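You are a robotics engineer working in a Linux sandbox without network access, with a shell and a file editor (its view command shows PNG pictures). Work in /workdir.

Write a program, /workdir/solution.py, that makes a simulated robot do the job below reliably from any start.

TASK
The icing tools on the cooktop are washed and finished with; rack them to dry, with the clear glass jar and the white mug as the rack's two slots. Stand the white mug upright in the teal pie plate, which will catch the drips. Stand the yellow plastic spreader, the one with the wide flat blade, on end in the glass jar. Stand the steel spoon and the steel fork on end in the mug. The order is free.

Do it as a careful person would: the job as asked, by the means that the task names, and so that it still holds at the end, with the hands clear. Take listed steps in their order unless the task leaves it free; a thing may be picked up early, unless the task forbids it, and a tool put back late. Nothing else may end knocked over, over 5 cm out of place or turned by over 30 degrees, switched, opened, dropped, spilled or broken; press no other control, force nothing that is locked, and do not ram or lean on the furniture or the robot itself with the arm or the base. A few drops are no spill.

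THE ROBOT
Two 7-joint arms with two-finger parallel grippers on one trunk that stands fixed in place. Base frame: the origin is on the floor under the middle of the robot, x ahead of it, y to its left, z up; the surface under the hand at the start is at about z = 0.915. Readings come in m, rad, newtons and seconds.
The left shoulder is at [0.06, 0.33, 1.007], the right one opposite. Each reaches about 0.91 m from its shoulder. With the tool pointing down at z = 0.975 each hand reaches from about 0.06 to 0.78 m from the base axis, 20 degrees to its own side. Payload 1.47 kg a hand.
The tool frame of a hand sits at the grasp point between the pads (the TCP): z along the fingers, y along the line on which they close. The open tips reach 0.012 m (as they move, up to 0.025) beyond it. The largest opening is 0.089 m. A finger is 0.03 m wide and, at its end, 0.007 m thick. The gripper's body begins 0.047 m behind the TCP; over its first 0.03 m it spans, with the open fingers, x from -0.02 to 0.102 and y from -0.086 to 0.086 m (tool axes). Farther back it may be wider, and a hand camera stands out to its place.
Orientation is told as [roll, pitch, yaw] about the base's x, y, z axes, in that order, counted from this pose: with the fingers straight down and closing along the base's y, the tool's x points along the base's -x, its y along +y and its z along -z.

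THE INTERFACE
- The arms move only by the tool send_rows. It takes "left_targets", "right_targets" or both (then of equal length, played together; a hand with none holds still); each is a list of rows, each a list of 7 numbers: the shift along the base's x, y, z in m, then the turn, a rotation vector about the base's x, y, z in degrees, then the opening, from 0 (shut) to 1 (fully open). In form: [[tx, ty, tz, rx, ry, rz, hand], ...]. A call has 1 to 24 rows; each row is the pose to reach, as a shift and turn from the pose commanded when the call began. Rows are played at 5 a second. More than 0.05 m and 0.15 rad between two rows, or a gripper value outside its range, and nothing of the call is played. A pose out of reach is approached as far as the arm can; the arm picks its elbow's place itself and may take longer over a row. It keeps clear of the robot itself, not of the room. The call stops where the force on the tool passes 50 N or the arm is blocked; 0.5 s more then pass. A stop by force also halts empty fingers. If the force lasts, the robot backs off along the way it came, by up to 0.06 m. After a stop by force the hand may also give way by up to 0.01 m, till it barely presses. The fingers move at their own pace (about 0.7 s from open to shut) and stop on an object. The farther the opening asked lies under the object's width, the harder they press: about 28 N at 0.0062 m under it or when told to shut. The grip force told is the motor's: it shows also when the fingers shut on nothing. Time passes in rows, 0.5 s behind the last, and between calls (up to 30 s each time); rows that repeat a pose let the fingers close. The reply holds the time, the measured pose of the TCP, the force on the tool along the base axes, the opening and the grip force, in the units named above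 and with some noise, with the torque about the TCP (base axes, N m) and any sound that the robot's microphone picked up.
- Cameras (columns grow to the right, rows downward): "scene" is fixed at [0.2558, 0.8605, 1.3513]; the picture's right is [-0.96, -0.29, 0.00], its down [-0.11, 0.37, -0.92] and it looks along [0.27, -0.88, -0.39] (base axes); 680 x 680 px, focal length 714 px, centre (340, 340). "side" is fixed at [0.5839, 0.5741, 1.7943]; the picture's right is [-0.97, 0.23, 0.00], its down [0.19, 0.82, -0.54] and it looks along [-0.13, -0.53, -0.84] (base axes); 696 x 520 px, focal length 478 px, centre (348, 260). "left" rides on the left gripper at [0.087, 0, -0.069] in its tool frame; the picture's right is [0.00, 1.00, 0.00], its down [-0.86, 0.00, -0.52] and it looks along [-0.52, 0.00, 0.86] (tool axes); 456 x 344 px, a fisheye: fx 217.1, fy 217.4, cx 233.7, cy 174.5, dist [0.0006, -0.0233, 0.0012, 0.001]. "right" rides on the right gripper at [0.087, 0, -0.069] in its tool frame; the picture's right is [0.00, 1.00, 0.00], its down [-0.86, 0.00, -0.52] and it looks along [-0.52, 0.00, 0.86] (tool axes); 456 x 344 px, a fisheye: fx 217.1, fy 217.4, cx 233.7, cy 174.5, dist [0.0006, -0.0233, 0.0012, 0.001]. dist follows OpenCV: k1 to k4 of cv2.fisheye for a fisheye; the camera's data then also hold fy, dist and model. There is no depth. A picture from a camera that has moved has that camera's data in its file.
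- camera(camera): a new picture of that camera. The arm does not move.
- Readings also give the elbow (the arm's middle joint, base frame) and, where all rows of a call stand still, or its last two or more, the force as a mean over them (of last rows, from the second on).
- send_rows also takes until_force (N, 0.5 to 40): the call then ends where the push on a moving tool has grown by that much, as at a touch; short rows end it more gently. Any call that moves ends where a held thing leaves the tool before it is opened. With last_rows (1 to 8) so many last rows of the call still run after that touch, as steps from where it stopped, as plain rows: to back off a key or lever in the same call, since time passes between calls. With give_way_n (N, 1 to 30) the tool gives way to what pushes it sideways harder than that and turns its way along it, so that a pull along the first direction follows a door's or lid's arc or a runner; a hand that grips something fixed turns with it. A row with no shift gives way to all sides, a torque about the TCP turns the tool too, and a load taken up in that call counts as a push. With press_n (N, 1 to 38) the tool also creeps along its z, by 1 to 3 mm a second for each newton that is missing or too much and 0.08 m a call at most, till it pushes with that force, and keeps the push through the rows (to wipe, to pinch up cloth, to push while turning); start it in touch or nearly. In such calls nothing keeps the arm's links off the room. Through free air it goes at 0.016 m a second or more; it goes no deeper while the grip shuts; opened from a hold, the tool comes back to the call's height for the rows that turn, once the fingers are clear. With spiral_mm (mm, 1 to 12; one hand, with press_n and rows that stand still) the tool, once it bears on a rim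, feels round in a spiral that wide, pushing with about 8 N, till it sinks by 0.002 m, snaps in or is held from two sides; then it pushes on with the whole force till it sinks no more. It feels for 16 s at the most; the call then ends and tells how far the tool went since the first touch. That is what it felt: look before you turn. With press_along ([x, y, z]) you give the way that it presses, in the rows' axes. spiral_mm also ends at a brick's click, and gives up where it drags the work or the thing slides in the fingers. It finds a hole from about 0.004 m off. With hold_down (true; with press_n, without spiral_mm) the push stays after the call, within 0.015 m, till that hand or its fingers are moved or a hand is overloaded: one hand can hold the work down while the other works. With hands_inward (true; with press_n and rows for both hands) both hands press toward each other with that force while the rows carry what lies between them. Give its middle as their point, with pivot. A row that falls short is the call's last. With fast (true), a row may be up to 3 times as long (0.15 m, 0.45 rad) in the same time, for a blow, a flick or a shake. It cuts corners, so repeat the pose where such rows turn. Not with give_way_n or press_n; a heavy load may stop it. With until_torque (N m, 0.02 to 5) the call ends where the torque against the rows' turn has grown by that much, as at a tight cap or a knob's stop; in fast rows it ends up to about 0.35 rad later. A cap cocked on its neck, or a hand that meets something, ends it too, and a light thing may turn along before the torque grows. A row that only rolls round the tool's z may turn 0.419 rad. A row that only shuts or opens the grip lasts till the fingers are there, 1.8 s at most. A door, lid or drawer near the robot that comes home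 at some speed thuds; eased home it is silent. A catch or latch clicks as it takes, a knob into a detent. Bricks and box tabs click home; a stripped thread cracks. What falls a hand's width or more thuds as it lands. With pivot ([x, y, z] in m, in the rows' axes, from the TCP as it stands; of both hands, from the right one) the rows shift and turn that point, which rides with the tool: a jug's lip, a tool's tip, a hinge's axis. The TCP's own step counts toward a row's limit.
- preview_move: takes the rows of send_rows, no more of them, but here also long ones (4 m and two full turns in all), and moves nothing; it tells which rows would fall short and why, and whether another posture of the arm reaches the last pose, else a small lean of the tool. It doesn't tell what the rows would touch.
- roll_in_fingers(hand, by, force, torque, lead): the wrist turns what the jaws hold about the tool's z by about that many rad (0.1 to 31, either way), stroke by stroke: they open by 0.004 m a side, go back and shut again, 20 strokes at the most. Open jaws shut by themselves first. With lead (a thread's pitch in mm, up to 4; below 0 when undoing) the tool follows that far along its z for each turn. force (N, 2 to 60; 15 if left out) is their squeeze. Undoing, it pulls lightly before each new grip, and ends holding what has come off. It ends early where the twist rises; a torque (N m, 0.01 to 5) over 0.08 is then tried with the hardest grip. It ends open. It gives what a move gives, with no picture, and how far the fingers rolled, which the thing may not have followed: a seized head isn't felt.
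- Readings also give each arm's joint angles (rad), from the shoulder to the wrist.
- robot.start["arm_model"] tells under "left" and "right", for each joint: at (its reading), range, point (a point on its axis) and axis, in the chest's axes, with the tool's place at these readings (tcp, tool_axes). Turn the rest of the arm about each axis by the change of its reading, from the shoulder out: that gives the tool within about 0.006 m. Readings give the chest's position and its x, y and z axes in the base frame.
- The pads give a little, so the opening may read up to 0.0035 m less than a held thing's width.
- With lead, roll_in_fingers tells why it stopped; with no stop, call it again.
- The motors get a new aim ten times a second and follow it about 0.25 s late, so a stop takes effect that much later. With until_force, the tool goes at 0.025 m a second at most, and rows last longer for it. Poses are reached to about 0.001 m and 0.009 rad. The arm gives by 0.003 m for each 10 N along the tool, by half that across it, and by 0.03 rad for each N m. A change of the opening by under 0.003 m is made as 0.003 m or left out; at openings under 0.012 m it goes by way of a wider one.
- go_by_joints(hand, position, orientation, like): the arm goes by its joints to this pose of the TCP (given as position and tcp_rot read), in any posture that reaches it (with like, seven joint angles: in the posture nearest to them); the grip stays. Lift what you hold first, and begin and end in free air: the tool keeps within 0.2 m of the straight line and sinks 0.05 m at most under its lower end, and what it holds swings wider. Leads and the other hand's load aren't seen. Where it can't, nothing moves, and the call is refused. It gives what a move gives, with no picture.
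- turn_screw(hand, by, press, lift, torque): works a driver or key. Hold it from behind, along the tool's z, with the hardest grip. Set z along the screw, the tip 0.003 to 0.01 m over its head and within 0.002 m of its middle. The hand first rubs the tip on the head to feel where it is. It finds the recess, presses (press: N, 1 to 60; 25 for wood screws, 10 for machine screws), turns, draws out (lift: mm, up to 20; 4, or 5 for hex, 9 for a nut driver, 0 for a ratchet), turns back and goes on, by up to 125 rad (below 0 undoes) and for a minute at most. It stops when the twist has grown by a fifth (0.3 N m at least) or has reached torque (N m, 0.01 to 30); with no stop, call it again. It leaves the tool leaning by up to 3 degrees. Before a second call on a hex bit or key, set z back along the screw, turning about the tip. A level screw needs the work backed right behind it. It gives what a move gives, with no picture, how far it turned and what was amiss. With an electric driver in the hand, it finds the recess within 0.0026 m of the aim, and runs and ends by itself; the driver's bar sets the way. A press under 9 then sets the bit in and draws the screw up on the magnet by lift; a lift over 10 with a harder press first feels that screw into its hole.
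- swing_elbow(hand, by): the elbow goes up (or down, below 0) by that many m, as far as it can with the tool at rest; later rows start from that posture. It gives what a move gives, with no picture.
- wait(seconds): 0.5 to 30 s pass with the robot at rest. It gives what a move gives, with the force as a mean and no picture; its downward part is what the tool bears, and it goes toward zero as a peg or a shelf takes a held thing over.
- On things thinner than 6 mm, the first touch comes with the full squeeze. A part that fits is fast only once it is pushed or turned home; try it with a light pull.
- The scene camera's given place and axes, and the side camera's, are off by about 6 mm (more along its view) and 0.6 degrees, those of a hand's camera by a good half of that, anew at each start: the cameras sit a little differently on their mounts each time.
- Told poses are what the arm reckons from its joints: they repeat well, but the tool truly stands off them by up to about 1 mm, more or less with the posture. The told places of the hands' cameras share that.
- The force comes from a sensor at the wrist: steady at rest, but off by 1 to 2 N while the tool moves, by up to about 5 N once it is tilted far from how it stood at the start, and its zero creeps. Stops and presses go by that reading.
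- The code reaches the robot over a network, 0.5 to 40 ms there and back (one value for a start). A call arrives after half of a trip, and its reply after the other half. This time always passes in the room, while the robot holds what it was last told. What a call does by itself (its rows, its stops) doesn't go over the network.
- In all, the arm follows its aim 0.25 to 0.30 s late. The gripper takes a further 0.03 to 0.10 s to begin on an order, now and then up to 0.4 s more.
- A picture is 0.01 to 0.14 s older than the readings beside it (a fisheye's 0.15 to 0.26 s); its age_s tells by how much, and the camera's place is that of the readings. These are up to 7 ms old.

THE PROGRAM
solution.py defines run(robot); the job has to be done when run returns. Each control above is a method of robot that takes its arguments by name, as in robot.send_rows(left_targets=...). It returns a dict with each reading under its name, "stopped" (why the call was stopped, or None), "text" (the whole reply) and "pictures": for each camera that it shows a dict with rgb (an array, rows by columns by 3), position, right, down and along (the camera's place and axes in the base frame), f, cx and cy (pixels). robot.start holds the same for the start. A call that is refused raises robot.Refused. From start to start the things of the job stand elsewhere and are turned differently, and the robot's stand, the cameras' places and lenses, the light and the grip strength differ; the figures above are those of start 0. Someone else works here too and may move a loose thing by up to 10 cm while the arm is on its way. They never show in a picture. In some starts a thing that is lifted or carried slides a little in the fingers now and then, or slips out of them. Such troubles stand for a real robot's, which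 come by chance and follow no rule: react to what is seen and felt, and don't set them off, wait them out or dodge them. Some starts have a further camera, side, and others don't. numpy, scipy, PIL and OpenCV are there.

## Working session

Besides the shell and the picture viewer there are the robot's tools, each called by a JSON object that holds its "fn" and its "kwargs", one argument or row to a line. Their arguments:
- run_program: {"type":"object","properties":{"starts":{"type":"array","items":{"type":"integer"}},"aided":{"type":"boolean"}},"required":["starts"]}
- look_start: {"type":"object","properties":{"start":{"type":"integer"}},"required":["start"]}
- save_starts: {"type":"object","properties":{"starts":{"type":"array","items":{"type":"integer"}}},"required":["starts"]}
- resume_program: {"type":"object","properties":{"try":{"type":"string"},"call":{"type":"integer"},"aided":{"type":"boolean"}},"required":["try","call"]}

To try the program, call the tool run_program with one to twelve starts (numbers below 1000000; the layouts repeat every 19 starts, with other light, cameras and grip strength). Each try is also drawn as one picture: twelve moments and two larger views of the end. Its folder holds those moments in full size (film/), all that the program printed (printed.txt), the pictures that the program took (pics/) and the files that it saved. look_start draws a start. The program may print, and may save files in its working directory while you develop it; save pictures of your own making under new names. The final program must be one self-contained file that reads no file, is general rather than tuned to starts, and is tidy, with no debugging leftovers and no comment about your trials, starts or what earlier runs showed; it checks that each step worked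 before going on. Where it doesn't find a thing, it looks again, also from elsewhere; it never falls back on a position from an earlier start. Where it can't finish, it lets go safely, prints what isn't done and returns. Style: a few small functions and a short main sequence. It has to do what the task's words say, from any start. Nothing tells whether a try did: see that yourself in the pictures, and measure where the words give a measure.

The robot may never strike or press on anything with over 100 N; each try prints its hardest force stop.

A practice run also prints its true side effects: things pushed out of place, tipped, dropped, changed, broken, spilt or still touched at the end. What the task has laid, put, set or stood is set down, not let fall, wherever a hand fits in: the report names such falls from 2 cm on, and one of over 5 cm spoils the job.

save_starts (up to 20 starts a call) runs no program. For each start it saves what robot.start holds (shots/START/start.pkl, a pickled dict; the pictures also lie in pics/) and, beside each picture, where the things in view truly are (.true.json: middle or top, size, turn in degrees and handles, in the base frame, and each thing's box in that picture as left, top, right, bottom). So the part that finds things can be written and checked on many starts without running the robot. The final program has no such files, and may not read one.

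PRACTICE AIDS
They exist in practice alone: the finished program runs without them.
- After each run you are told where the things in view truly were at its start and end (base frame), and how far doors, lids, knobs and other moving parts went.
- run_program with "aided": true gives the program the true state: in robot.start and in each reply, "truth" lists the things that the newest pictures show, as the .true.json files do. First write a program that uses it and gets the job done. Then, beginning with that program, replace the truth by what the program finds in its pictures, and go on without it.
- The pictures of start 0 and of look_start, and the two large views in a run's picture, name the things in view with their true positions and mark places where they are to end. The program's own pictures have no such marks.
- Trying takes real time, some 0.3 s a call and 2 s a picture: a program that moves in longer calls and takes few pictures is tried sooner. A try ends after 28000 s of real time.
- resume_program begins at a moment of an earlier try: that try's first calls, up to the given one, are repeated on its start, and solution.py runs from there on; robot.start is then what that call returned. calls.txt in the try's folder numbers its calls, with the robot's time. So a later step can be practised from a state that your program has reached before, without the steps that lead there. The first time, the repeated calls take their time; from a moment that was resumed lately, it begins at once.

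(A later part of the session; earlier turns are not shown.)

```bash
cd /workdir && cat src/f_job.py
```

```text
# ---------------------------------------------------------------- taking and setting down

# What the fingers read when they have a thing in the right way.
GAPS = {"mug": (.004, .012), "spreader": (.022, .03), "spoon": (EMPTY_GAP, .013), "fork": (EMPTY_GAP, .013)}
# The grip on the spreader's blade, from either edge: slanted, with the camera toward the handle.
BLADE, BLADE_SLANT = 0.004, np.radians(35)
BLADE_GRIPS = Pose([[.086, -.008 * s, .001] for s in (1, -1)], np.array([
    [[-np.sin(BLADE_SLANT), 0, -np.cos(BLADE_SLANT)], [-s * np.cos(BLADE_SLANT), 0, s * np.sin(BLADE_SLANT)], [0, s, 0]]
    for s in (1, -1)]))
OPENING = {"mug": .045, "spreader": .056, "spoon": .04, "fork": .04}
PINCH = {"spreader": -.045, "spoon": -.022, "fork": -.022}
PLAY = 0.035  # how far a thing may have slid in the fingers


def rim_grips():
    """Ways to pinch the mug's wall from above, opposite its handle, and their costs."""
    tilt, side = mesh(np.radians([0, 15, 30, 40, -15, -30]), [1, -1])
    rot = tool_axes(side * np.pi / 2, tilt)
    return Pose(np.tile([-0.036, 0, 0.08], (len(tilt), 1)), rot), np.abs(tilt)


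def handle_grips(name):
    """Ways to take a lying tool by its handle, and their costs: endless for those that only serve to shift it."""
    lean, flip, aside = mesh(np.radians([-55, -45, -30, -15, 0, 15, 30, 45, 55]), [0, 1], [0, 0.03])
    rot = tool_axes(np.pi * flip, lean * (1 - 2 * flip))
    pos = np.outer(PINCH[name] + aside, [1, 0, 0]) - 0.012 * rot[:, :, 2]
    pos[:, 2] = 0.001 + 0.0252 * np.cos(lean) + 0.015 * np.abs(np.sin(lean))
    if name == "spreader":  # the hand has to leave room for the other one at the blade
        cost = np.where(lean >= np.where(flip, 0.5, -0.3), np.abs(lean - 0.2), np.inf)
    else:
        cost = 0.6 * np.abs(lean - 0.6) + 0.6 * (1 - flip)
    return Pose(pos, rot), np.where(aside, np.inf, cost)


def swung(middles, angles):
    """Turns about the uprights through these places on a thing's x."""
    middles = np.outer(middles, [1, 0, 0])
    return Pose(middles, turned(angles)) @ Pose(-middles)


def close_in(arm, eyes, name, options, back, cost, width=None, skip=()):
    """Hover at the best of some tool poses on a thing, look, and follow it if it is elsewhere; tells at which."""
    for _ in range(4):
        thing = eyes.where(name)
        eyes.stand_by(arm.other)
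        i = arm.hover(thing @ options, apply(thing.rot, back), cost, width, skip=[name, "top", *skip])
        if width is not None:
            arm.fingers(width[i])
        if eyes.watch(arm) if name == "jar" else eyes.confirm(name, arm):
            return i
    raise Trouble(f"the {name} does not show up where it is expected")


def pick(arm, eyes, name, grips, cost):
    """Take a thing with the best of the grips, turned about it as needed, and lift it; tells which grip."""
    angles = np.radians(np.arange(-120, 121, 15) if name == "mug" else [0, 15, -15, 30, -30, 45, -45])
    which, angle = mesh(np.arange(len(cost)), angles)
    swings = swung((grips.pos + 0.012 * grips.rot[:, :, 2])[which, 0] * (name != "mug"), angle)
    options, cost = swings @ grips[which], cost[which]
    back, width = np.tile(0.1 * UP, (len(cost), 1)), np.full(len(cost), OPENING[name])
    if name != "mug":  # the fingers draw a tool into line, for which it needs room
        swept = (eyes.where(name) @ swings).carry(BALLS[name][:, :3])
        space = gaps(swept, BALLS[name][:, 3], arm.room.without([name, "top"]))
        lean = np.arccos(-options.rot[:, 2, 2].clip(-1))
        cost = cost + np.abs(angle) * (1 + 2 * lean) + 2 * angle ** 2 + 150 * (0.005 - space).clip(0) * (angle != 0)
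        back = 0.03 * UP - 0.06 * options.rot[:, :, 2]
        width = np.minimum(width / np.cos(angle) + 0.015 * np.abs(np.tan(angle)), FULL_WIDTH)
    i = close_in(arm, eyes, name, options, back, cost, width)
    goal = eyes.where(name) @ options[i]
    arm.retreat = goal + eyes.where(name).rot @ back[i]
    arm.line(arm.retreat)
    blocked = arm.line(goal, until_force=3.5) and arm.at.pos[2] > goal.pos[2] + 0.005
    if not eyes.confirm(name, arm):
        raise Trouble(f"the {name} is not between the fingers")
    if blocked:
        raise Trouble(f"the fingers met something on their way to the {name}")
    arm.fingers(0)
    if not GAPS[name][0] < arm.gap < GAPS[name][1]:
        raise Trouble(f"the fingers missed the {name}")
    arm.held, arm.hold = name, arm.at.inverse() @ goal @ (options[i] if name == "mug" else grips[which[i]]).inverse()
    arm.room.forget(name)
    arm.line(goal + 0.02 * UP)
    arm.line(arm.retreat)
    return which[i]


def lower(arm, goal, early=PLAY):
    """Lower the held thing toward the goal; tells whether it came to bear about there."""
    touched = arm.line(goal + PLAY * unit(goal.pos - arm.aim.pos), until_force=4 if arm.held == "mug" else 2.5)
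    note("lower", arm.held, touched, "%.3f" % (arm.at.pos[2] - goal.pos[2]))
    return touched and arm.at.pos[2] < goal.pos[2] + early


def release(arm, rest, width, back):
    """Let go of the thing that has come to rest in this pose, and back off."""
    name = arm.held
    arm.fingers(width)
    arm.room.put(name, rest)
    arm.retreat = None
    arm.line(arm.aim + back)


def lay_down(arm):
    """Set the held thing on a free spot of the cooktop, where it is easy to take again."""
    name, room = arm.held, arm.room
    x, y, yaw = mesh(np.arange(-.23, .06, .04), np.arange(-.17, .45, .04), np.radians(np.arange(0, 360, 20)))
    spots = Pose(room.origin + np.stack([x, y, np.full_like(x, TOP)], -1), turned(yaw))
    balls = spots.carry(BALLS[name][:, :3])
    inside = np.minimum(balls[..., :2] - room.origin[:2] - COOKTOP[0], room.origin[:2] + COOKTOP[1] - balls[..., :2])
    space = np.minimum(inside.min((1, 2)) - 0.02, gaps(balls, BALLS[name][:, 3], room.without(["top"])))
    spots, space = spots[space > 0.015], space[space > 0.015]
    cost = 60 * (0.05 - space).clip(0) + arm.rng.uniform(0, 0.2, len(space))
    cost += 10 * (np.linalg.norm(spots.pos - SHOULDER[arm.side], axis=1) - 0.62).clip(0)
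    cost += 0.3 * (1 - spots.rot[:, 0, 0])
    goals = spots @ arm.hold.inverse()
    goal = goals[arm.hover(goals, 0.06 * UP, cost, OPENING[name], skip=["top"])]
    if not lower(arm, goal):
        arm.line(arm.retreat)
        raise Trouble(f"the {name} does not come to rest on the cooktop")
    release(arm, goal @ arm.hold, arm.gap + 0.025, 0.08 * UP)
    room.doubtful.add(name)


def nearer_arm(eyes, name):
    return eyes.arms[0 if eyes.where(name).pos[1] > eyes.room.origin[1] + 0.03 else 1]


def take_tool(eyes, name, rests=None):
    """Take a lying tool so that it can be stood up, first laying it nearer if it lies badly for that."""
    for _ in range(3):
        arm = nearer_arm(eyes, name)
        eyes.stand_by(arm.other)
        grips, cost = handle_grips(name)
        if rests is not None:
            cost[cost < 3] += arm.ease(rests, grips[cost < 3], 0.12 * UP, width=0.025, skip=["mug", "spoon", "fork"])
        good, makeshift = cost < 3, 3 + np.hypot(*grips.rot[:, :2, 2].T) + 5 * grips.pos[:, 0]
        if good[pick(arm, eyes, name, grips, np.where(good, cost, makeshift))]:
            return arm
        lay_down(arm)
    raise Trouble(f"there is no good grip on the {name}")


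def meeting(giver, taker):
    """Postures in which one hand offers the spreader's blade and the other stands ready, and the grip."""
    count, rng = 900, giver.rng
    edge = rng.integers(0, 2, count)
    facing = MIRROR[taker.side] * rng.uniform(-0.3, 1.8, count)
    places = giver.room.origin + rng.uniform([-.27, .05, 1.08], [-.1, .32, 1.26], (count, 3))
    facing += np.pi * (rng.random(count) < 0.3)
    grips = Pose(places, tool_axes(facing, rng.uniform(-1.2, 1.5, count), rng.normal(0, 0.5, count)))
    blades = grips @ BLADE_GRIPS[edge].inverse()
    offers = blades @ giver.hold.inverse()
    (give, of_give), (take, of_take) = giver.postures(offers, 4), taker.postures(grips, 4)
    give_clear = giver.slide(give, -0.09 * offers.rot[of_give, :, 2], skip=["other arm"])[1]
    ready, take_clear = taker.slide(take, 0.06 * blades.rot[of_take, :, 0], width=0.05, skip=["other arm"])
    i, j = np.nonzero((of_give[:, None] == of_take) & (give_clear[:, None] > 0.025) & (take_clear > 0.025))
    if not len(i):
        raise Trouble("the hands find no place to meet")
    (a, size_a), (b, size_b) = giver.balls(give[i]), taker.balls(take[j], 0.05)
    links, own = len(ARM_BALLS), len(size_b)
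    apart = np.linalg.norm(a[:, :links, None] - b[:, None], axis=-1) - size_a[:links, None] - size_b
    apart = np.minimum(apart.min((1, 2)), (np.linalg.norm(a[:, :own, None] - b[:, None, :links], axis=-1)
                                           - size_a[:own, None] - size_b[:links]).min((1, 2)))
    best = np.argmin(giver.effort(give[i]) + taker.effort(ready[j]) + 4 * blades.pos[of_give[i], 2]
                     + 100 * (0.05 - apart).clip(0))
    note("meeting", len(i), apart[best], blades.pos[of_give[i[best]]], blades.rot[of_give[i[best]], :, 0])
    return give[i[best]], ready[j[best]], BLADE_GRIPS[edge[of_give[i[best]]]]


def hand_over(giver, eyes):
    """Pass the spreader from a grip on its handle to the other hand's grip on its blade."""
    taker = giver.other
    taker.fingers(0.05)
    offer, ready, grip = meeting(giver, taker)
    for arm, q in ((giver, offer), (taker, ready)):
        way = arm.route(q)
        if way is None:
            raise Trouble("the hands find no way to each other")
        arm.go(way)
    eyes.check_hold(giver)
    blade = giver.at @ giver.hold
    taker.retreat = blade @ grip + 0.06 * blade.rot[:, 0]
    taker.line(taker.retreat)
    if taker.line(blade @ grip, until_force=4):
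        raise Trouble("the hands met something at the spreader's blade")
    taker.fingers(0)
    if not EMPTY_GAP < taker.gap < 2 * BLADE:
        raise Trouble("the fingers missed the spreader's blade")
    taker.held, taker.hold, taker.retreat = "spreader", grip.inverse(), None
    giver.fingers(0.06)
    giver.line(giver.aim + -0.09 * giver.aim.rot[:, 2])
    return taker


# ---------------------------------------------------------------- the job

ALL_ROUND = np.radians(np.arange(0, 360, 12))


def set_into(arm, eyes, vessel, rests, back, skip=(), cost=0 * ALL_ROUND):
    """Bring the held thing over a vessel and lower it into one of the poses in which it may rest; gives that pose."""
    back = np.broadcast_to(back, rests.pos.shape)
    for _ in range(3):
        i = close_in(arm, eyes, vessel, rests @ arm.hold.inverse(), back, cost, skip=skip)
        goal = eyes.where(vessel) @ rests[i] @ arm.hold.inverse()
        arm.retreat = goal + eyes.where(vessel).rot @ back[i]
        arm.line(arm.retreat)
        if lower(arm, goal) and eyes.confirm(vessel, arm):
            return goal @ arm.hold
        arm.line(arm.retreat)
        arm.variety += 0.5
    raise Trouble(f"the {arm.held} does not go into the {vessel}")


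def take_mug(eyes, rests):
    arm = nearer_arm(eyes, "mug")
    eyes.stand_by(arm.other)
    grips, cost = rim_grips()
    cost += arm.ease(rests, grips, 0.1 * UP, width=0.04, skip=["plate", "mug"])
    pick(arm, eyes, "mug", grips, cost)
    return arm


def stand_mug(eyes, name):
    if not eyes.holder(name) and name not in eyes.room.fallen and eyes.room.mug_in_plate():
        return eyes.arms[0]
    rests = Pose(np.tile(0.004 * UP, (len(ALL_ROUND), 1)), turned(ALL_ROUND))
    arm = eyes.holder(name) or take_mug(eyes, eyes.where("plate") @ rests)
    release(arm, set_into(arm, eyes, "plate", rests, 0.1 * UP), 0.04, 0.09 * UP)
    return arm


def stand_spreader(eyes, name):
    """Stand the spreader on its handle in the jar, holding it by the blade."""
    arm = eyes.holder(name) or take_tool(eyes, name)
    if arm.gap > 2 * BLADE:
        arm = hand_over(arm, eyes)
    upright = turned(ALL_ROUND) @ Rotation.from_euler("y", -np.pi / 2).as_matrix()
    rests = Pose(0.004 * UP - upright @ FOOT[name], upright)
    release(arm, set_into(arm, eyes, "jar", rests, 0.16 * UP), 0.03, 0.08 * UP)
    return arm


def stand_steel(eyes, name):
    """Stand a spoon or fork on its head in the mug, leaning away from the hand, and nested with any other one."""
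    if not eyes.room.mug_in_plate():
        raise DeadEnd("the mug is not in the plate")
    mug, first = eyes.where("mug"), eyes.room.poses.get(TWIN[name])
    ahead, cost = 0.002, 0 * ALL_ROUND
    if first and first.rot[2, 0] < -0.5:
        toward_hand = unit(mug.rot.T @ (mug.pos - first.carry(-FOOT[name][None])[0]) * [1, 1, 0])
        ahead, cost = 0.02, 2 * (1 - heading(ALL_ROUND) @ toward_hand)
    head_down = turned(ALL_ROUND) @ Rotation.from_euler("y", 78, degrees=True).as_matrix()
    rests = Pose(0.007 * UP + ahead * heading(ALL_ROUND) - head_down @ FOOT[name], head_down)
    back = 0.12 * UP + (0.01 - ahead) * 1.3 * heading(ALL_ROUND)
    arm = eyes.holder(name) or take_tool(eyes, name, mug @ rests)
    rest = set_into(arm, eyes, "mug", rests, back, ["plate", "spoon", "fork"], cost)
    release(arm, rest, 0.025, 0.04 * UP - 0.07 * arm.aim.rot[:, 2])
    return arm


STEPS = {"mug": stand_mug, "spreader": stand_spreader, "fork": stand_steel, "spoon": stand_steel}


def back_off(arm, keep_hold):
    """Take a hand back the way it came and, unless it is to keep hold, set down what it has."""
    with going_on():
        if not arm.held and arm.width < 0.03:
            arm.fingers(arm.gap + 0.03)
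        if arm.retreat:
            arm.line(arm.retreat)
        if arm.held and not keep_hold:
            lay_down(arm)


def let_go(arm):
    """Empty a hand, if need be by lowering its load where it is."""
    for _ in range(3):
        if arm.held:
            back_off(arm, keep_hold=False)
    with going_on():
        if arm.held and lower(arm, arm.aim + (TOP - arm.aim.pos[2]) * UP, early=1):
            name = arm.held
            release(arm, arm.at @ arm.hold, arm.gap + 0.025, 0.12 * UP)
            arm.room.doubtful.add(name)


def rack(eyes, name):
    """Stand one thing in its place and see that it does, trying again in other ways after a trouble."""
    for attempt in range(8):
        for arm in eyes.arms:
            arm.variety = 0.3 * attempt
        try:
            note("STEP", name)
            for vessel in sorted(eyes.room.doubtful.intersection(COLUMNS)):
                eyes.where(vessel)  # nothing is carried while one of these may stand anywhere
            arm = STEPS[name](eyes, name)
            if eyes.racked(name, eyes.views_of(arm, eyes.where(RACK[name]))):
                return
        except Trouble as trouble:
            print(f"With the {name}: {trouble}.")
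            for arm in sorted(eyes.arms, key=lambda arm: bool(arm.held)):
                back_off(arm, keep_hold=attempt % 3 < 2)
            if isinstance(trouble, DeadEnd):
                break
    for arm in eyes.arms:
        let_go(arm)


def hands_clear(eyes):
    for arm in eyes.arms:
        with going_on():
            eyes.stand_by(arm)


def not_racked(eyes):
    """See which things do not stand where they should, and leave the hands clear."""
    hands_clear(eyes)
    views = [eyes.view(arm) for arm in eyes.arms]
    undone = [name for name in RACK if not eyes.racked(name, views)]
    hands_clear(eyes)
    return undone


def run(robot):
    eyes, undone = Eyes(robot), list(RACK)
    try:
        eyes.get_bearings()
        for _ in range(2):
            for name in undone:
                rack(eyes, name)
            undone = not_racked(eyes)
            if not undone:
                break
    except Trouble as trouble:
        print(f"Stopped: {trouble}.")
    for name in undone:
        print(f"Not done: the {name} is not seen standing in the {RACK[name]}.")
```

```bash
cd /workdir && cat src/e_eyes.py
```

```text
# ---------------------------------------------------------------- keeping track of things

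THINGS = ["mug", "plate", "spreader", "fork", "spoon", "jar"]
RACK = {"mug": "plate", "spreader": "jar", "fork": "mug", "spoon": "mug"}
TWIN = {"fork": "spoon", "spoon": "fork"}
# Evidence enough to find a thing anew, to see that it is where it was, and to see that it is gone.
FOUND, STILL_THERE, GONE = 0.15, 0.01, -0.06
# Corners of where a hand may go to look, and of where it waits, from the bowl's axis.
LOOKOUT = {"left": ([-.4, -.05, 1.11], [.12, .5, 1.3]), "right": ([-.4, -.24, 1.11], [.02, .2, 1.3])}
WAITING = {"left": ([-.38, .36, 1.19], [-.27, .46, 1.24]), "right": ([-.38, -.22, 1.19], [-.27, -.14, 1.24])}


class Eyes:
    """Looks with the hands' cameras and tells the room where things are."""

    def __init__(self, robot):
        self.robot, self.room = robot, Room()
        self.arms = left, right = [Arm(robot, side, self.room) for side in SHOULDER]
        left.other, right.other = right, left
        self.mounts = {side: Pose([0, 0, 0]) for side in SHOULDER}
        self.rechecked = set()  # things that were doubted, but found where they had been

    def holder(self, name):
        return next((arm for arm in self.arms if arm.held == name), None)

    def first_view(self, arm):
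        return View(self.robot.start["pictures"][arm.side], arm.side, arm.gap)

    def view(self, arm):
        view = View(self.robot.camera(camera=arm.side)["pictures"][arm.side], arm.side, arm.gap)
        view.pose = view.pose @ self.mounts[arm.side]
        if self.room.origin is not None:
            view.blockers = arm.other.shapes()[:OWN_BALLS]
        return view

    def find_kitchen(self, views):
        """Find the cooktop roughly, tilting the hands up to look farther until one of them or both show it."""
        for _ in range(5):
            certainty, origin = max(find_cooktop(part) for part in (views, views[::2], views[1::2]))
            note("cooktop", certainty, origin)
            if certainty > 1.7:
                return origin
            for arm in self.arms:
                arm.line(Pose(arm.aim.pos + 0.02 * UP, Rotation.from_euler("y", -0.2).as_matrix() @ arm.aim.rot))
                views.append(self.view(arm))
        raise DeadEnd("the cooktop is not to be seen")

    def get_bearings(self):
        """Find the kitchen, correct the cameras by it, and find the things."""
        first, views = [self.first_view(arm) for arm in self.arms], []
        self.room.set_origin(self.find_kitchen(first))
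        for _ in range(5):
            self.look_around(views)
        self.mounts, origin = calibrate(first + views, np.array(find_cooktop(views)[1]))
        self.room.set_origin(origin)
        for view in views:
            view.pose = view.pose @ self.mounts[view.side]
        self.search(THINGS, views)

    def sight(self, view, cameras, points, facing=UP):
        """How well the camera of a view would show each point (m) from each pose (n)."""
        toward = cameras.pos[:, None] - points
        nearness = (0.28 / np.linalg.norm(toward, axis=2)).clip(0, 1) ** 2
        return view.shows(points, self.room.fixed, cameras) * np.abs(unit(toward) @ facing) * nearness

    def aim_at(self, arm, points, need=1.0, box=LOOKOUT, facing=UP, before=()):
        """Take the hand to where, in the box, its camera shows the points best, away from the views before."""
        count, rng, need = 400, arm.rng, np.broadcast_to(need, len(points))
        places = self.room.origin + rng.uniform(*box[arm.side], (count, 3))
        along = unit(points[rng.choice(len(points), count, p=need / need.sum())] - places - 0.09 * UP)
        right = unit(np.cross(heading(rng.uniform(0, 2 * np.pi, count)), along))
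        pitch = Rotation.from_euler("x", -rng.uniform(0, 0.35, (count, 1))).as_matrix()
        tools = Pose(places, np.stack([right, np.cross(along, right), along], -1) @ pitch @ CAMERA.rot.T)
        lens = self.first_view(arm)
        lens.blockers = arm.other.shapes()[:OWN_BALLS]
        sight = self.sight(lens, tools @ CAMERA, points, facing) @ need
        cost = -5 * sight / (sight.max() + 1e-9)
        cost += 30 * (0.25 - np.linalg.norm(places - arm.other.at.pos, axis=1)).clip(0)
        for view in before:
            cost += 20 * (0.13 - np.linalg.norm((tools @ CAMERA).pos - view.pose.pos, axis=1)).clip(0)
        best = np.argsort(cost)[:160]
        arm.hover(tools[best], 0.001 * UP, cost[best], extra=self.room.raised_top(0.14))

    def look_at(self, views, points, need=1.0):
        """Add a view of the points, by a free hand and from a new place."""
        on_left = np.average(points[:, 1] > self.room.origin[1] + 0.08, weights=np.broadcast_to(need, len(points)))
        arm = self.arms[0 if on_left > 0.5 else 1]
        arm = arm.other if arm.held else arm
        with going_on():
            self.aim_at(arm, points, need, before=views)
        views.append(self.view(arm))

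    def look_around(self, views, near=None):
        """Add a view of what the views show least of the cooktop, or of the part around the pose near."""
        corners = self.room.origin[:2] + COOKTOP
        flat = grid(corners[0] + 0.02, corners[1], 0.055, TOP + 0.01).reshape(-1, 3)
        points = np.vstack([flat, flat[flat[:, 1] < self.room.origin[1] + 0.1] + 0.11 * UP])
        points = points[gaps(points[:, None], 0.02, self.room.fixed) > 0]
        need = np.exp(-np.linalg.norm((points - near.pos)[:, :2], axis=1) / 0.06) if near else np.ones(len(points))
        for view in views:
            need *= 1 - 0.75 * self.sight(view, view.pose[None], points)[0]
        self.look_at(views, points, need)

    def stand_by(self, arm):
        """Take the hand out of the way, to its own side, looking at the rack."""
        low, high = self.room.origin + WAITING[arm.side]
        if (arm.at.pos < low - 0.01).any() or (arm.at.pos > high + 0.01).any():
            points = self.room.origin + grid((-.27, -.1), (-.14, .25), 0.05, 1.0).reshape(-1, 3)
            self.aim_at(arm, points, box=WAITING)

    def covers(self, name):
        """The shapes that may hide a thing."""
        loads = [shape for arm in self.arms if arm.held != name for shape in arm.shapes()[OWN_BALLS:]]
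        return loads + self.room.without([name, "top", "jar", "plate", "spoon", "fork", *self.room.doubtful])

    def fit(self, name, views, pose):
        """The level pose near the given one that suits the views best, and the evidence for it."""
        spread = [0.003, 0.003, 0, 0, 0, 0 if name in ROUND else 0.03]
        fits = [refine(judge(views, form, pose, self.covers(name)), pose, spread) for form in FORMS[name]]
        return max(fits, key=lambda fit: fit[1])

    def mistaken(self, name, views, pose, evidence):
        """Whether what was found is really another thing."""
        others = set(self.room.poses) - self.room.doubtful - ({"plate"} if name != "jar" else set())
        overlap = (gaps(outline_points(name, pose)[:, None], 0.002, self.room.only(others)) < 0).mean()
        if name != "plate" and overlap > 0.3:
            return True
        return TWIN.get(name) in self.room.doubtful and self.fit(TWIN[name], views, pose)[1] > evidence

    def find(self, name, views):
        """Note a thing if the views show it anywhere on the cooktop; else gives any pose worth a closer look."""
        low, high = self.room.origin[:2] + COOKTOP + [[0.02], [-0.02]]
        places = [pose for form in FORMS[name] for pose in likely_places(views, form, low, high, self.covers(name))]
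        for pose, evidence in sorted((self.fit(name, views, pose) for pose in places), key=lambda fit: -fit[1]):
            note("find", name, len(views), "%.2f" % evidence, pose.pos.round(3))
            if evidence > STILL_THERE and not self.mistaken(name, views, pose, evidence):
                if evidence < FOUND:
                    return pose
                unmoved = name in self.room.poses and pose.near(self.room.poses[name], 0.01, 0.3)
                (self.rechecked.add if unmoved else self.rechecked.discard)(name)
                self.room.put(name, pose)
                break
        return None

    def search(self, names, views):
        """Find the things in the views, taking more of them as needed."""
        for turn in range(9):
            guesses = {name: self.find(name, views) for name in names if name in self.room.doubtful}
            missing = [name for name in names if name in self.room.doubtful]
            if not missing or turn == 8:
                return
            name = missing[turn // 2 % len(missing)]
            if guesses[name] and turn % 2 == 0:
                self.look_at(views, outline_points(name, guesses[name], 4))
            else:
                self.look_around(views, self.room.poses.get(name) if turn < 3 else None)

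    def where(self, name):
        """The pose of a thing, searched for if it is in doubt."""
        if name in self.room.doubtful:
            views = []
            for _ in range(2):
                self.look_around(views, self.room.poses.get(name))
            self.search([name], views)
            if name in self.room.doubtful:
                raise DeadEnd(f"the {name} is not to be found")
        return self.room.poses[name]

    def follow(self, name, views):
        """Correct a thing's pose by the views, or else doubt it; tells whether it is about where it was."""
        old = self.room.poses[name]
        pose, evidence = self.fit(name, views, old)
        note("follow", name, "%.2f" % evidence, (pose.pos - old.pos).round(3))
        if evidence > FOUND:
            self.room.put(name, pose)
            return pose.near(old, 0.012, 0.2)
        if evidence < (GONE if name in self.rechecked else STILL_THERE):
            self.room.doubtful.add(name)
            return False
        return True

    def views_of(self, arm, pose):
        """A view by the arm, and one by the other arm if that shows the place."""
        other = arm.other
        shown = self.first_view(other).shows(pose.pos + OUTLINES["jar"][:, :3], self.room.fixed, other.at @ CAMERA)
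        return [self.view(arm)] + ([self.view(other)] if shown.mean() > 0.5 else [])

    def confirm(self, name, arm):
        """Look at a thing again; tells whether it is about where it was."""
        return self.follow(name, self.views_of(arm, self.room.poses[name]) if arm.held else [self.view(arm)])

    def check_hold(self, arm):
        """See with both cameras how the spreader has slid in the fingers; gives the views."""
        views, pose = [self.view(arm), self.view(arm.other)], arm.at @ arm.hold
        pose, evidence = refine(judge(views, "spreader", pose, self.covers("spreader")), pose,
                                [0.004, 0.001, 0.004, 0.01, 0.05, 0.01], arm.at)
        note("hold", arm.held, "%.2f" % evidence, ((arm.at.inverse() @ pose).pos - arm.hold.pos).round(3))
        if evidence > FOUND:
            arm.hold = arm.at.inverse() @ pose
        return views

    def watch(self, arm):
        """Have the other hand look at the face of the held spreader and at the jar; tells whether that has stayed."""
        held = arm.at @ arm.hold
        points = np.vstack([outline_points("spreader", held, 5), outline_points("jar", self.where("jar"), 9)])
        self.aim_at(arm.other, points, facing=held.rot[:, 2])
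        return self.follow("jar", self.check_hold(arm))

    def standing(self, name, views):
        """Whether the views show a thing standing in its vessel, about as it was left; it is then noted so."""
        vessel, left = self.room.poses[RACK[name]], self.room.poses[name]
        if name == "mug":
            return self.follow("plate", views) & self.follow("mug", views) and self.room.mug_in_plate()
        tries, tip = ways_to_stand(name, vessel.pos + 0.006 * UP), -FOOT[name][None]
        tries = tries[np.linalg.norm((tries.carry(tip) - left.carry(tip))[:, 0, :2], axis=1) < 0.06]
        if not len(tries.pos):
            return False
        seen = judge(views, name if name == "spreader" else "handle", tries[0], self.covers(name), pull=0)
        scores = np.concatenate([seen(tries[k:k + 1000]) for k in range(0, len(tries.pos), 1000)])
        pose, evidence = refine(seen, tries[scores.argmax()], [0.001, 0.002, 0.002, 0.2, 0.02, 0.02])
        note("standing", name, "%.2f" % evidence)
        if evidence > FOUND:
            self.room.put(name, pose)
        return evidence > FOUND

    def racked(self, name, views):
        """Whether a thing stands where it should, by the views or by further ones from elsewhere."""
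        vessel, thing = self.room.poses.get(RACK[name]), self.room.poses.get(name)
        if not vessel or not thing or np.linalg.norm((thing.pos - vessel.pos)[:2]) > 0.06:
            return False
        points = np.vstack([outline_points(name, thing, 5), outline_points(RACK[name], vessel, 9)])
        for arm in self.arms + self.arms:
            if self.standing(name, views):
                return True
            with going_on():
                self.aim_at(arm, points, before=views)
                views.append(self.view(arm))
        self.room.doubtful.add(name)
        return self.standing(name, views)
```

```bash
cd /workdir && cat src/d_match.py src/c_see.py
```

```text
# ---------------------------------------------------------------- finding things by their outlines

def outline(profile, face=0, spacing=0.006):
    """Points along both sides of a thing, from its half width and height along x.

    Each row has a place, the way on (with the brighter side to its left) and the face that it borders:
    1 for the top, -1 for the bottom, 0 for both."""
    run = np.r_[0, np.linalg.norm(np.diff(profile, axis=0), axis=1).cumsum()]
    marks = np.linspace(0, run[-1], 2 * int(run[-1] / spacing) + 1)
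    points = np.stack([np.interp(marks, run, values) for values in np.transpose(profile)], 1)
    side = np.c_[points[1::2], unit(np.diff(points[::2], axis=0)), np.full(len(points) // 2, face)]
    return np.vstack([side * [1, -1, 1, 1, -1, 1, 1], side * [1, 1, 1, -1, -1, -1, 1]])


def oval(middle, length, width, z):
    angle = np.linspace(np.pi, 0, 19)
    return np.c_[middle + length * np.cos(angle), width * np.sin(angle), np.full(19, z)]


def hoop(radius, z, face=0, spacing=0.006):
    return outline(oval(0, radius, radius, z), face, spacing)


def hollow(marks):
    """The same outline with its darker side in."""
    return marks * [1, 1, 1, -1, -1, -1, -1]


def upside_down(marks, height, slope):
    """The outline of a thing that rests on its top side, which has that height and slope along x."""
    return marks * [1, 1, -1, 1, 1, -1, 1] + np.outer(height + slope * marks[:, 0], [0, 0, 1, 0, 0, 0, 0])


ROUND = ("plate", "jar")
GREY = (.33, .34, .33)
# How each thing shows: the mix of colours that brings it out, the contrast that counts as an edge, how far
# its outline can be trusted to be brighter inside, and the agreement that clutter reaches too.
LOOKS = {"plate": ((-1, 1, 0), .03, .7, .2), "mug": ((1, 0, 0), .04, .4, .25), "spreader": ((.5, .5, -1), .04, .7, .3),
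         "fork": (GREY, .06, .5, .33), "spoon": (GREY, .06, .5, .33), "jar": (GREY, .012, .45, .21),
         "handle": (GREY, .04, .2, .3)}
OUTLINES = {
    "plate": np.vstack([hoop(radius, .029, spacing=.012) for radius in (.09, .0925, .095)]),
    "mug": np.vstack([hoop(.04, .095, 1), hoop(.038, .004, -1), hollow(hoop(.0355, .094, -1))]
                     + [outline([[.043, .0065, z], [.059, .0065, z], [.074, .0065, end], [.075, 0, end]], face, .003)
                        for z, end, face in ((.084, .066, 1), (.024, .044, -1))]),
    "spreader": np.vstack(
        [outline([[x, 0, z], [x, .011, z], [x + .003, .014, z], [.004, .014, z]], face)
         for x, z, face in ((-.0905, .016, 1), (-.0875, 0, -1))]
        + [outline([[.0085, .0165, .002], [.074, .0415, .004], [.093, .0415, .004], [.093, 0, .004]])]),
    "fork": outline([[-.099, 0, .002], [-.095, .006, .002], [-.07, .0062, .002], [-.02, .0041, .009],
                     [.015, .003, .012], [.04, .0123, .006], [.07, .0123, .006], [.0975, .0123, .0185]]),
    "spoon": outline([[-.096, 0, .001], [-.092, .0063, .001], [-.07, .007, .001], [-.02, .0044, .007],
                      [.031, .0034, .015], *oval(.0645, .0303, .02, .015)[2:]]),
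    "jar": np.vstack([hoop(.0345, .005, -1), hoop(.03, .009, 1),
                      hollow(hoop(.026, .023, -1)), hollow(hoop(.027, .135))])}
# The sides of the round vessels: radius and two heights, in rising order where they are brighter inside.
FLANKS = {"mug": [(.04, .01, .09)], "jar": [(.035, 0, .06), (.03, .06, .015), (.034, .09, .125)]}
OUTLINES["handle"] = OUTLINES["fork"][OUTLINES["fork"][:, 0] < 0]
OUTLINES["spoon upside down"] = upside_down(OUTLINES["spoon"], 0.018, 0)
OUTLINES["fork upside down"] = upside_down(OUTLINES["fork"], 0.013, 0.084)
LOOKS.update({"spoon upside down": LOOKS["spoon"], "fork upside down": LOOKS["fork"]})
FORMS = {name: [form for form in OUTLINES if form.startswith(name)] for name in OUTLINES}


def outline_points(name, pose, every=1):
    return pose.carry(OUTLINES[name][::every, :3])


def edge_terms(slope, contrast):
    """A slope (a complex number) capped in strength, and the same with its direction doubled to lose its sign."""
    strength = np.abs(slope) + 1e-6
    capped = slope / (strength + contrast)
    return capped, capped * slope / strength


def agreement(terms, inward, trust):
    """From -1 to 1: how well edges run along an outline whose inner side lies toward inward."""
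    return (trust * terms[0] * np.conj(inward) + (1 - trust) * terms[1] * np.conj(inward) ** 2).real


def edges_toward(name, eye):
    """A thing's outline together with the upright edges that it shows to an eye in its frame."""
    facing, spacing = turned(np.arctan2(-eye[1], -eye[0])), 0.004 * np.linalg.norm(eye) / np.hypot(*eye[:2])
    marks = [OUTLINES[name]]
    for radius, start, end in FLANKS.get(name, []):
        ratio = min(radius / np.hypot(*eye[:2]), 1)
        x, y = -radius * ratio, radius * np.sqrt(1 - ratio ** 2)
        marks.append(outline([[x, y, start], [x, y, end]], 0, spacing))
        marks[-1][:, :3] = marks[-1][:, :3] @ facing.T
    return np.vstack(marks)


def judge(views, name, near, shapes, pull=600):
    """A function that weighs the evidence for poses of a thing near the given one: under 0 it speaks against."""
    tint, contrast, trust, clutter = LOOKS[name]
    witnesses = []
    for view in views:
        eye = near.inverse().carry(view.pose.pos[None])[0]
        marks = edges_toward(name, eye)
        image, blur = view.tinted(tint, near.pos)
        slopes = np.dstack([*np.gradient(image * np.float32(2.5 * blur))[::-1], view.free])
        weight = min(1, 0.25 / np.linalg.norm(eye)) ** 2 * view.unhidden(near.carry(marks[:, :3]), shapes)
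        witnesses.append((view, marks, slopes, weight))

    def evidence(poses):
        total = -pull * ((outline_points(name, poses) - outline_points(name, near)) ** 2).sum(2).mean(1)
        for view, marks, slopes, weight in witnesses:
            points, further = poses.carry(marks[:, :3]), poses.carry(marks[:, :3] + 0.001 * marks[:, 3:6])
            eye = poses.inverse().carry(view.pose.pos[None]) - marks[:, :3]
            on_edge = marks[:, 6] * eye[..., 2] * (np.cross(marks[:, 3:6], UP) * eye).sum(-1) <= 0
            ahead = (view.pixels(further) - view.pixels(points)) @ [1, 1j]
            inward = -1j * np.where(marks[:, 5] ** 2 > 0.9, 1, np.sign(eye[..., 2])) * ahead / (np.abs(ahead) + 1e-6)
            seen = view.sample(slopes, points)
            fit = agreement(edge_terms(seen[..., :2] @ [1, 1j], contrast), inward, trust)
            total = total + ((fit - clutter) * seen[..., 2] * on_edge) @ weight / on_edge.sum(1)
        return total

    return evidence


def refine(evidence, pose, spread, pivot=None):
    """The pose near the given one with the most evidence; spread tells how far off it may be, about the pivot."""
    rng, pivot = np.random.default_rng(0), pivot or pose
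    inner = pivot.inverse() @ pose
    for scale in (1, 0.6, 0.4, 0.25, 0.12):
        tries = pivot @ nudge(np.vstack([np.zeros(6), rng.normal(0, scale, (int(300 * scale) + 50, 6)) * spread]))
        scores = evidence(tries @ inner)
        pivot = tries[scores.argmax()]
    return pivot @ inner, scores.max()


def level_edges(views, name, plane, shapes):
    """The edges that the views show on a level plane, as their mean."""
    (tint, contrast), terms, seen = LOOKS[name][:2], 0, 0.4
    for view in views:
        weight = cv2.resize(view.shows(plane[3::6, 3::6], shapes), plane.shape[1::-1])
        along_x, along_y = np.gradient(view.sample(view.tinted(tint, plane.mean((0, 1)))[0], plane))
        terms, seen = terms + weight * np.array(edge_terms(2 * (along_x + 1j * along_y), contrast)), seen + weight
    return terms / seen


def likely_places(views, name, low, high, shapes, count=4):
    """The level poses between the corners low and high where a thing's outline fits best."""
    step, marks = 0.002, OUTLINES[name]
    pad = int(np.linalg.norm(marks[:, :2], axis=1).max() / step) + 2
    heights = np.round(marks[:, 2] / 0.006) * 0.006
    planes = {z: grid(low - pad * step, high + pad * step, step, TOP + z) for z in set(heights)}
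    edges = {z: level_edges(views, name, plane, shapes) for z, plane in planes.items()}
    response = functools.cache(lambda z, k: agreement(edges[z], np.complex64(1j ** (k / 6)), LOOKS[name][2]))
    rows, columns = np.subtract(planes[heights[0]].shape[:2], 2 * pad)
    yaws = np.radians(np.arange(0, 360, 360 if name in ROUND else 3))
    scores = np.zeros((len(yaws), rows, columns), np.float32)
    for score, yaw in zip(scores, yaws):
        cells = np.round(marks[:, :3] @ turned(yaw).T / step).astype(int) + pad
        inward = np.round((np.arctan2(marks[:, 4], marks[:, 3]) + yaw) * 12 / np.pi + 6).astype(int) % 24
        for (i, j, _), z, k in zip(cells, heights, inward):
            score += response(z, k)[i:i + rows, j:j + columns]
    best = scores.max(0)
    i, j = np.nonzero(best == ndimage.maximum_filter(best, 9))
    return [Pose([low[0] + i[k] * step, low[1] + j[k] * step, TOP], turned(yaws[scores[:, i[k], j[k]].argmax()]))
            for k in np.argsort(-best[i, j])[:count]]


def disc(rng, count, least, most):
    return np.sqrt(rng.uniform(least ** 2, most ** 2, (count, 1))) * heading(rng.uniform(0, 2 * np.pi, count))


def ways_to_stand(name, floor, count=12000):
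    """Random poses in which a tool may stand in its vessel, given the middle of that one's floor."""
    rng = np.random.default_rng(0)
    if name == "spreader":
        foot, mouth = disc(rng, count, 0, 0.018), disc(rng, count, 0, 0.018) + 0.13 * UP
    else:
        foot, mouth = disc(rng, count, 0, 0.03), disc(rng, count, 0.026, 0.034) + 0.09 * UP
    x = unit(foot - mouth) * np.sign(FOOT[name][0])
    y = unit(np.cross(foot - mouth + disc(rng, count, 0, 0.06), x))
    return Pose(floor + foot, np.stack([x, y, np.cross(x, y)], -1)) @ Pose(-FOOT[name])


# ---------------------------------------------------------------- the hand cameras

CAMERA = Pose([0.087, 0, -0.069], np.array([[0, -.856, -.517], [1, 0, 0], [0, -.517, .856]]))
# Corners of a finger: place in the tool frame, and how far each moves along y with the opening.
FINGER = np.array([[x, y, z, spread] for x in (-.016, .016)
                   for y, z, spread in ((-.001, .025, .5), (.009, .025, .5), (-.001, -.03, .5), (.045, -.034, .4))])
# The burner rings that the mixer does not hide: middle (from the bowl's axis) and radius.
RINGS = np.array([[-0.1345, 0.325, 0.1036], [0.167, 0.325, 0.0737], [-0.1345, -0.056, 0.0883]])


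def grid(low, high, step, z):
    """Points (rows along x, columns along y) on a level plane."""
    x, y = np.meshgrid(np.arange(low[0], high[0], step), np.arange(low[1], high[1], step), indexing="ij")
    return np.stack([x, y, np.full_like(x, z)], -1)


def nudge(values):
    """The pose made of a shift and a rotation vector."""
    return Pose(values[..., :3], Rotation.from_rotvec(values[..., 3:]).as_matrix())


class View:
    """A fisheye picture from a hand, with the part of it that the gripper leaves free."""

    def __init__(self, picture, side, gap, blockers=()):
        self.picture, self.side, self.blockers = picture, side, blockers
        self.pose = Pose(picture["position"], np.column_stack([picture[k] for k in ("right", "down", "along")]))
        self.colour = np.sqrt(picture["rgb"].astype(np.float32) / 255)
        self.free = np.zeros(self.colour.shape[:2], np.float32)
        cv2.circle(self.free, (round(picture["cx"]), round(picture["cy"])), round(1.05 * picture["f"]), 1.0, -1)
        self.free[round(picture["cy"] + 0.57 * picture["f"]):] = 0
        for hand in (1, -1):
            corners = (FINGER[:, :3] + gap * FINGER[:, 3:] * [0, 1, 0]) * [1, hand, 1]
            cv2.fillConvexPoly(self.free, cv2.convexHull(self.pixels(corners, CAMERA).round().astype(np.int32)), 0.0)

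    def pixels(self, points, pose=None):
        """Column and row of each point, as seen from the camera's pose or from another one."""
        pose, lens = pose or self.pose, self.picture
        x, y, z = np.moveaxis(((points - pose.pos[..., None, :]) @ pose.rot).astype(np.float32), -1, 0)
        aside = np.hypot(x, y) + 1e-9
        angle = np.arctan2(aside, z)
        scale = angle * np.polyval(np.float32([*lens["dist"][::-1], 1]), angle ** 2) / aside
        return np.stack([lens["cx"] + lens["f"] * x * scale, lens["cy"] + lens["fy"] * y * scale], -1)

    def sample(self, image, points, pose=None):
        """The values at the points of an image made from this picture."""
        pixels = self.pixels(points, pose).astype(np.float32)
        values = cv2.remap(image, pixels.reshape(-1, pixels.shape[-2], 2), None, cv2.INTER_LINEAR)
        return values.reshape(pixels.shape[:-1] + image.shape[2:])

    def shows(self, points, shapes, pose=None):
        """Whether each point is in the picture with none of the shapes before it."""
        return self.unhidden(points, shapes, pose) * self.sample(self.free, points, pose)

    def unhidden(self, points, shapes, pose=None):
        toward = (pose or self.pose).pos[..., None, :] - points
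        sight = points[..., None, :] + toward[..., None, :] * np.linspace(0.02, 0.9, 12)[:, None]
        return gaps(sight.reshape(-1, 12, 3), 0.002, [*shapes, *self.blockers]).reshape(toward.shape[:-1]) > 0

    def tinted(self, tint, point):
        """One mix of the colours, blurred to the same grain at the point however far it is."""
        blur = max(0.7, 0.0009 * self.picture["f"] / np.linalg.norm(point - self.pose.pos))
        return cv2.GaussianBlur(self.colour @ np.float32(tint), (0, 0), blur), blur

    def thin_lines(self):
        return cv2.morphologyEx(self.colour.mean(2), cv2.MORPH_TOPHAT, np.ones((5, 5))) * self.free


def find_cooktop(views):
    """Where the kitchen stands, from the burner rings, after how many times better they fit there than elsewhere."""
    step = 0.002
    points = grid((0.1, -0.7), (1.3, 0.7), step, TOP)
    lines = sum(view.sample(view.thin_lines().clip(0, 0.08), points) for view in views)
    lines = cv2.GaussianBlur(lines, (0, 0), 1) - cv2.GaussianBlur(lines, (0, 0), 5)
    stencil = np.zeros((451, 451), np.float32)
    for x, y, radius in RINGS / step:
        cv2.circle(stencil, (round(y) + 225, round(x) + 225), round(radius), 1.0)
    score = cv2.filter2D(lines, -1, stencil / stencil.sum(), borderType=cv2.BORDER_CONSTANT)
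    best = np.unravel_index(score.argmax(), score.shape)
    rival = score[np.linalg.norm(points - points[best], axis=2) > 0.03].max()
    return score[best] / (rival + 1e-9), tuple(points[best][:2])


def ring_sightings(view, origin):
    """Sight lines (in the camera's axes) to the burner rings as they show in a view, and the ring of each."""
    ring, angle = mesh(np.arange(len(RINGS)), np.linspace(0, 2 * np.pi, 90, endpoint=False))
    radii = RINGS[ring, 2:] + np.linspace(-0.012, 0.012, 61)
    spokes = (np.c_[RINGS[ring, :2] + origin, np.full(len(ring), TOP)][:, None]
              + radii[..., None] * heading(angle)[:, None])
    lines = ndimage.gaussian_filter1d(view.sample(view.thin_lines(), spokes), 2)
    clear = (lines.max(1) > 0.04) & (lines.max(1) > 4 * np.median(lines, 1))
    points = spokes[np.arange(len(ring)), lines.argmax(1)][clear]
    return (points - view.pose.pos) @ view.pose.rot, RINGS[ring[clear]]


def calibrate(views, origin):
    """How each hand's camera sits off its told place, and the kitchen's place, such that the rings fit best."""
    sightings = [ring_sightings(view, origin) for view in views]
    spread = np.array([.002, .002, .003, .004, .004, .004] * 2 + [.01, .01])

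    def unpack(values):
        values = values * spread
        return {"left": nudge(values[:6]), "right": nudge(values[6:12])}, origin + values[12:]

    def misfit(values, tolerance):
        (mounts, middle), errors = unpack(values), [values]
        for view, (rays, rings) in zip(views, sightings):
            pose = view.pose @ mounts[view.side]
            rays = rays @ pose.rot.T
            hits = pose.pos + rays * (TOP - pose.pos[2]) / rays[:, 2:]
            error = np.linalg.norm(hits[:, :2] - middle - rings[:, :2], axis=1) - rings[:, 2]
            errors.append(0.7 * np.tanh(error / (tolerance * np.linalg.norm(rays, axis=1))))
        return np.concatenate(errors)

    values = np.zeros(14)
    for tolerance in (0.03, 0.012, 0.005):
        values = least_squares(misfit, values, args=[tolerance]).x
    return unpack(values)
```

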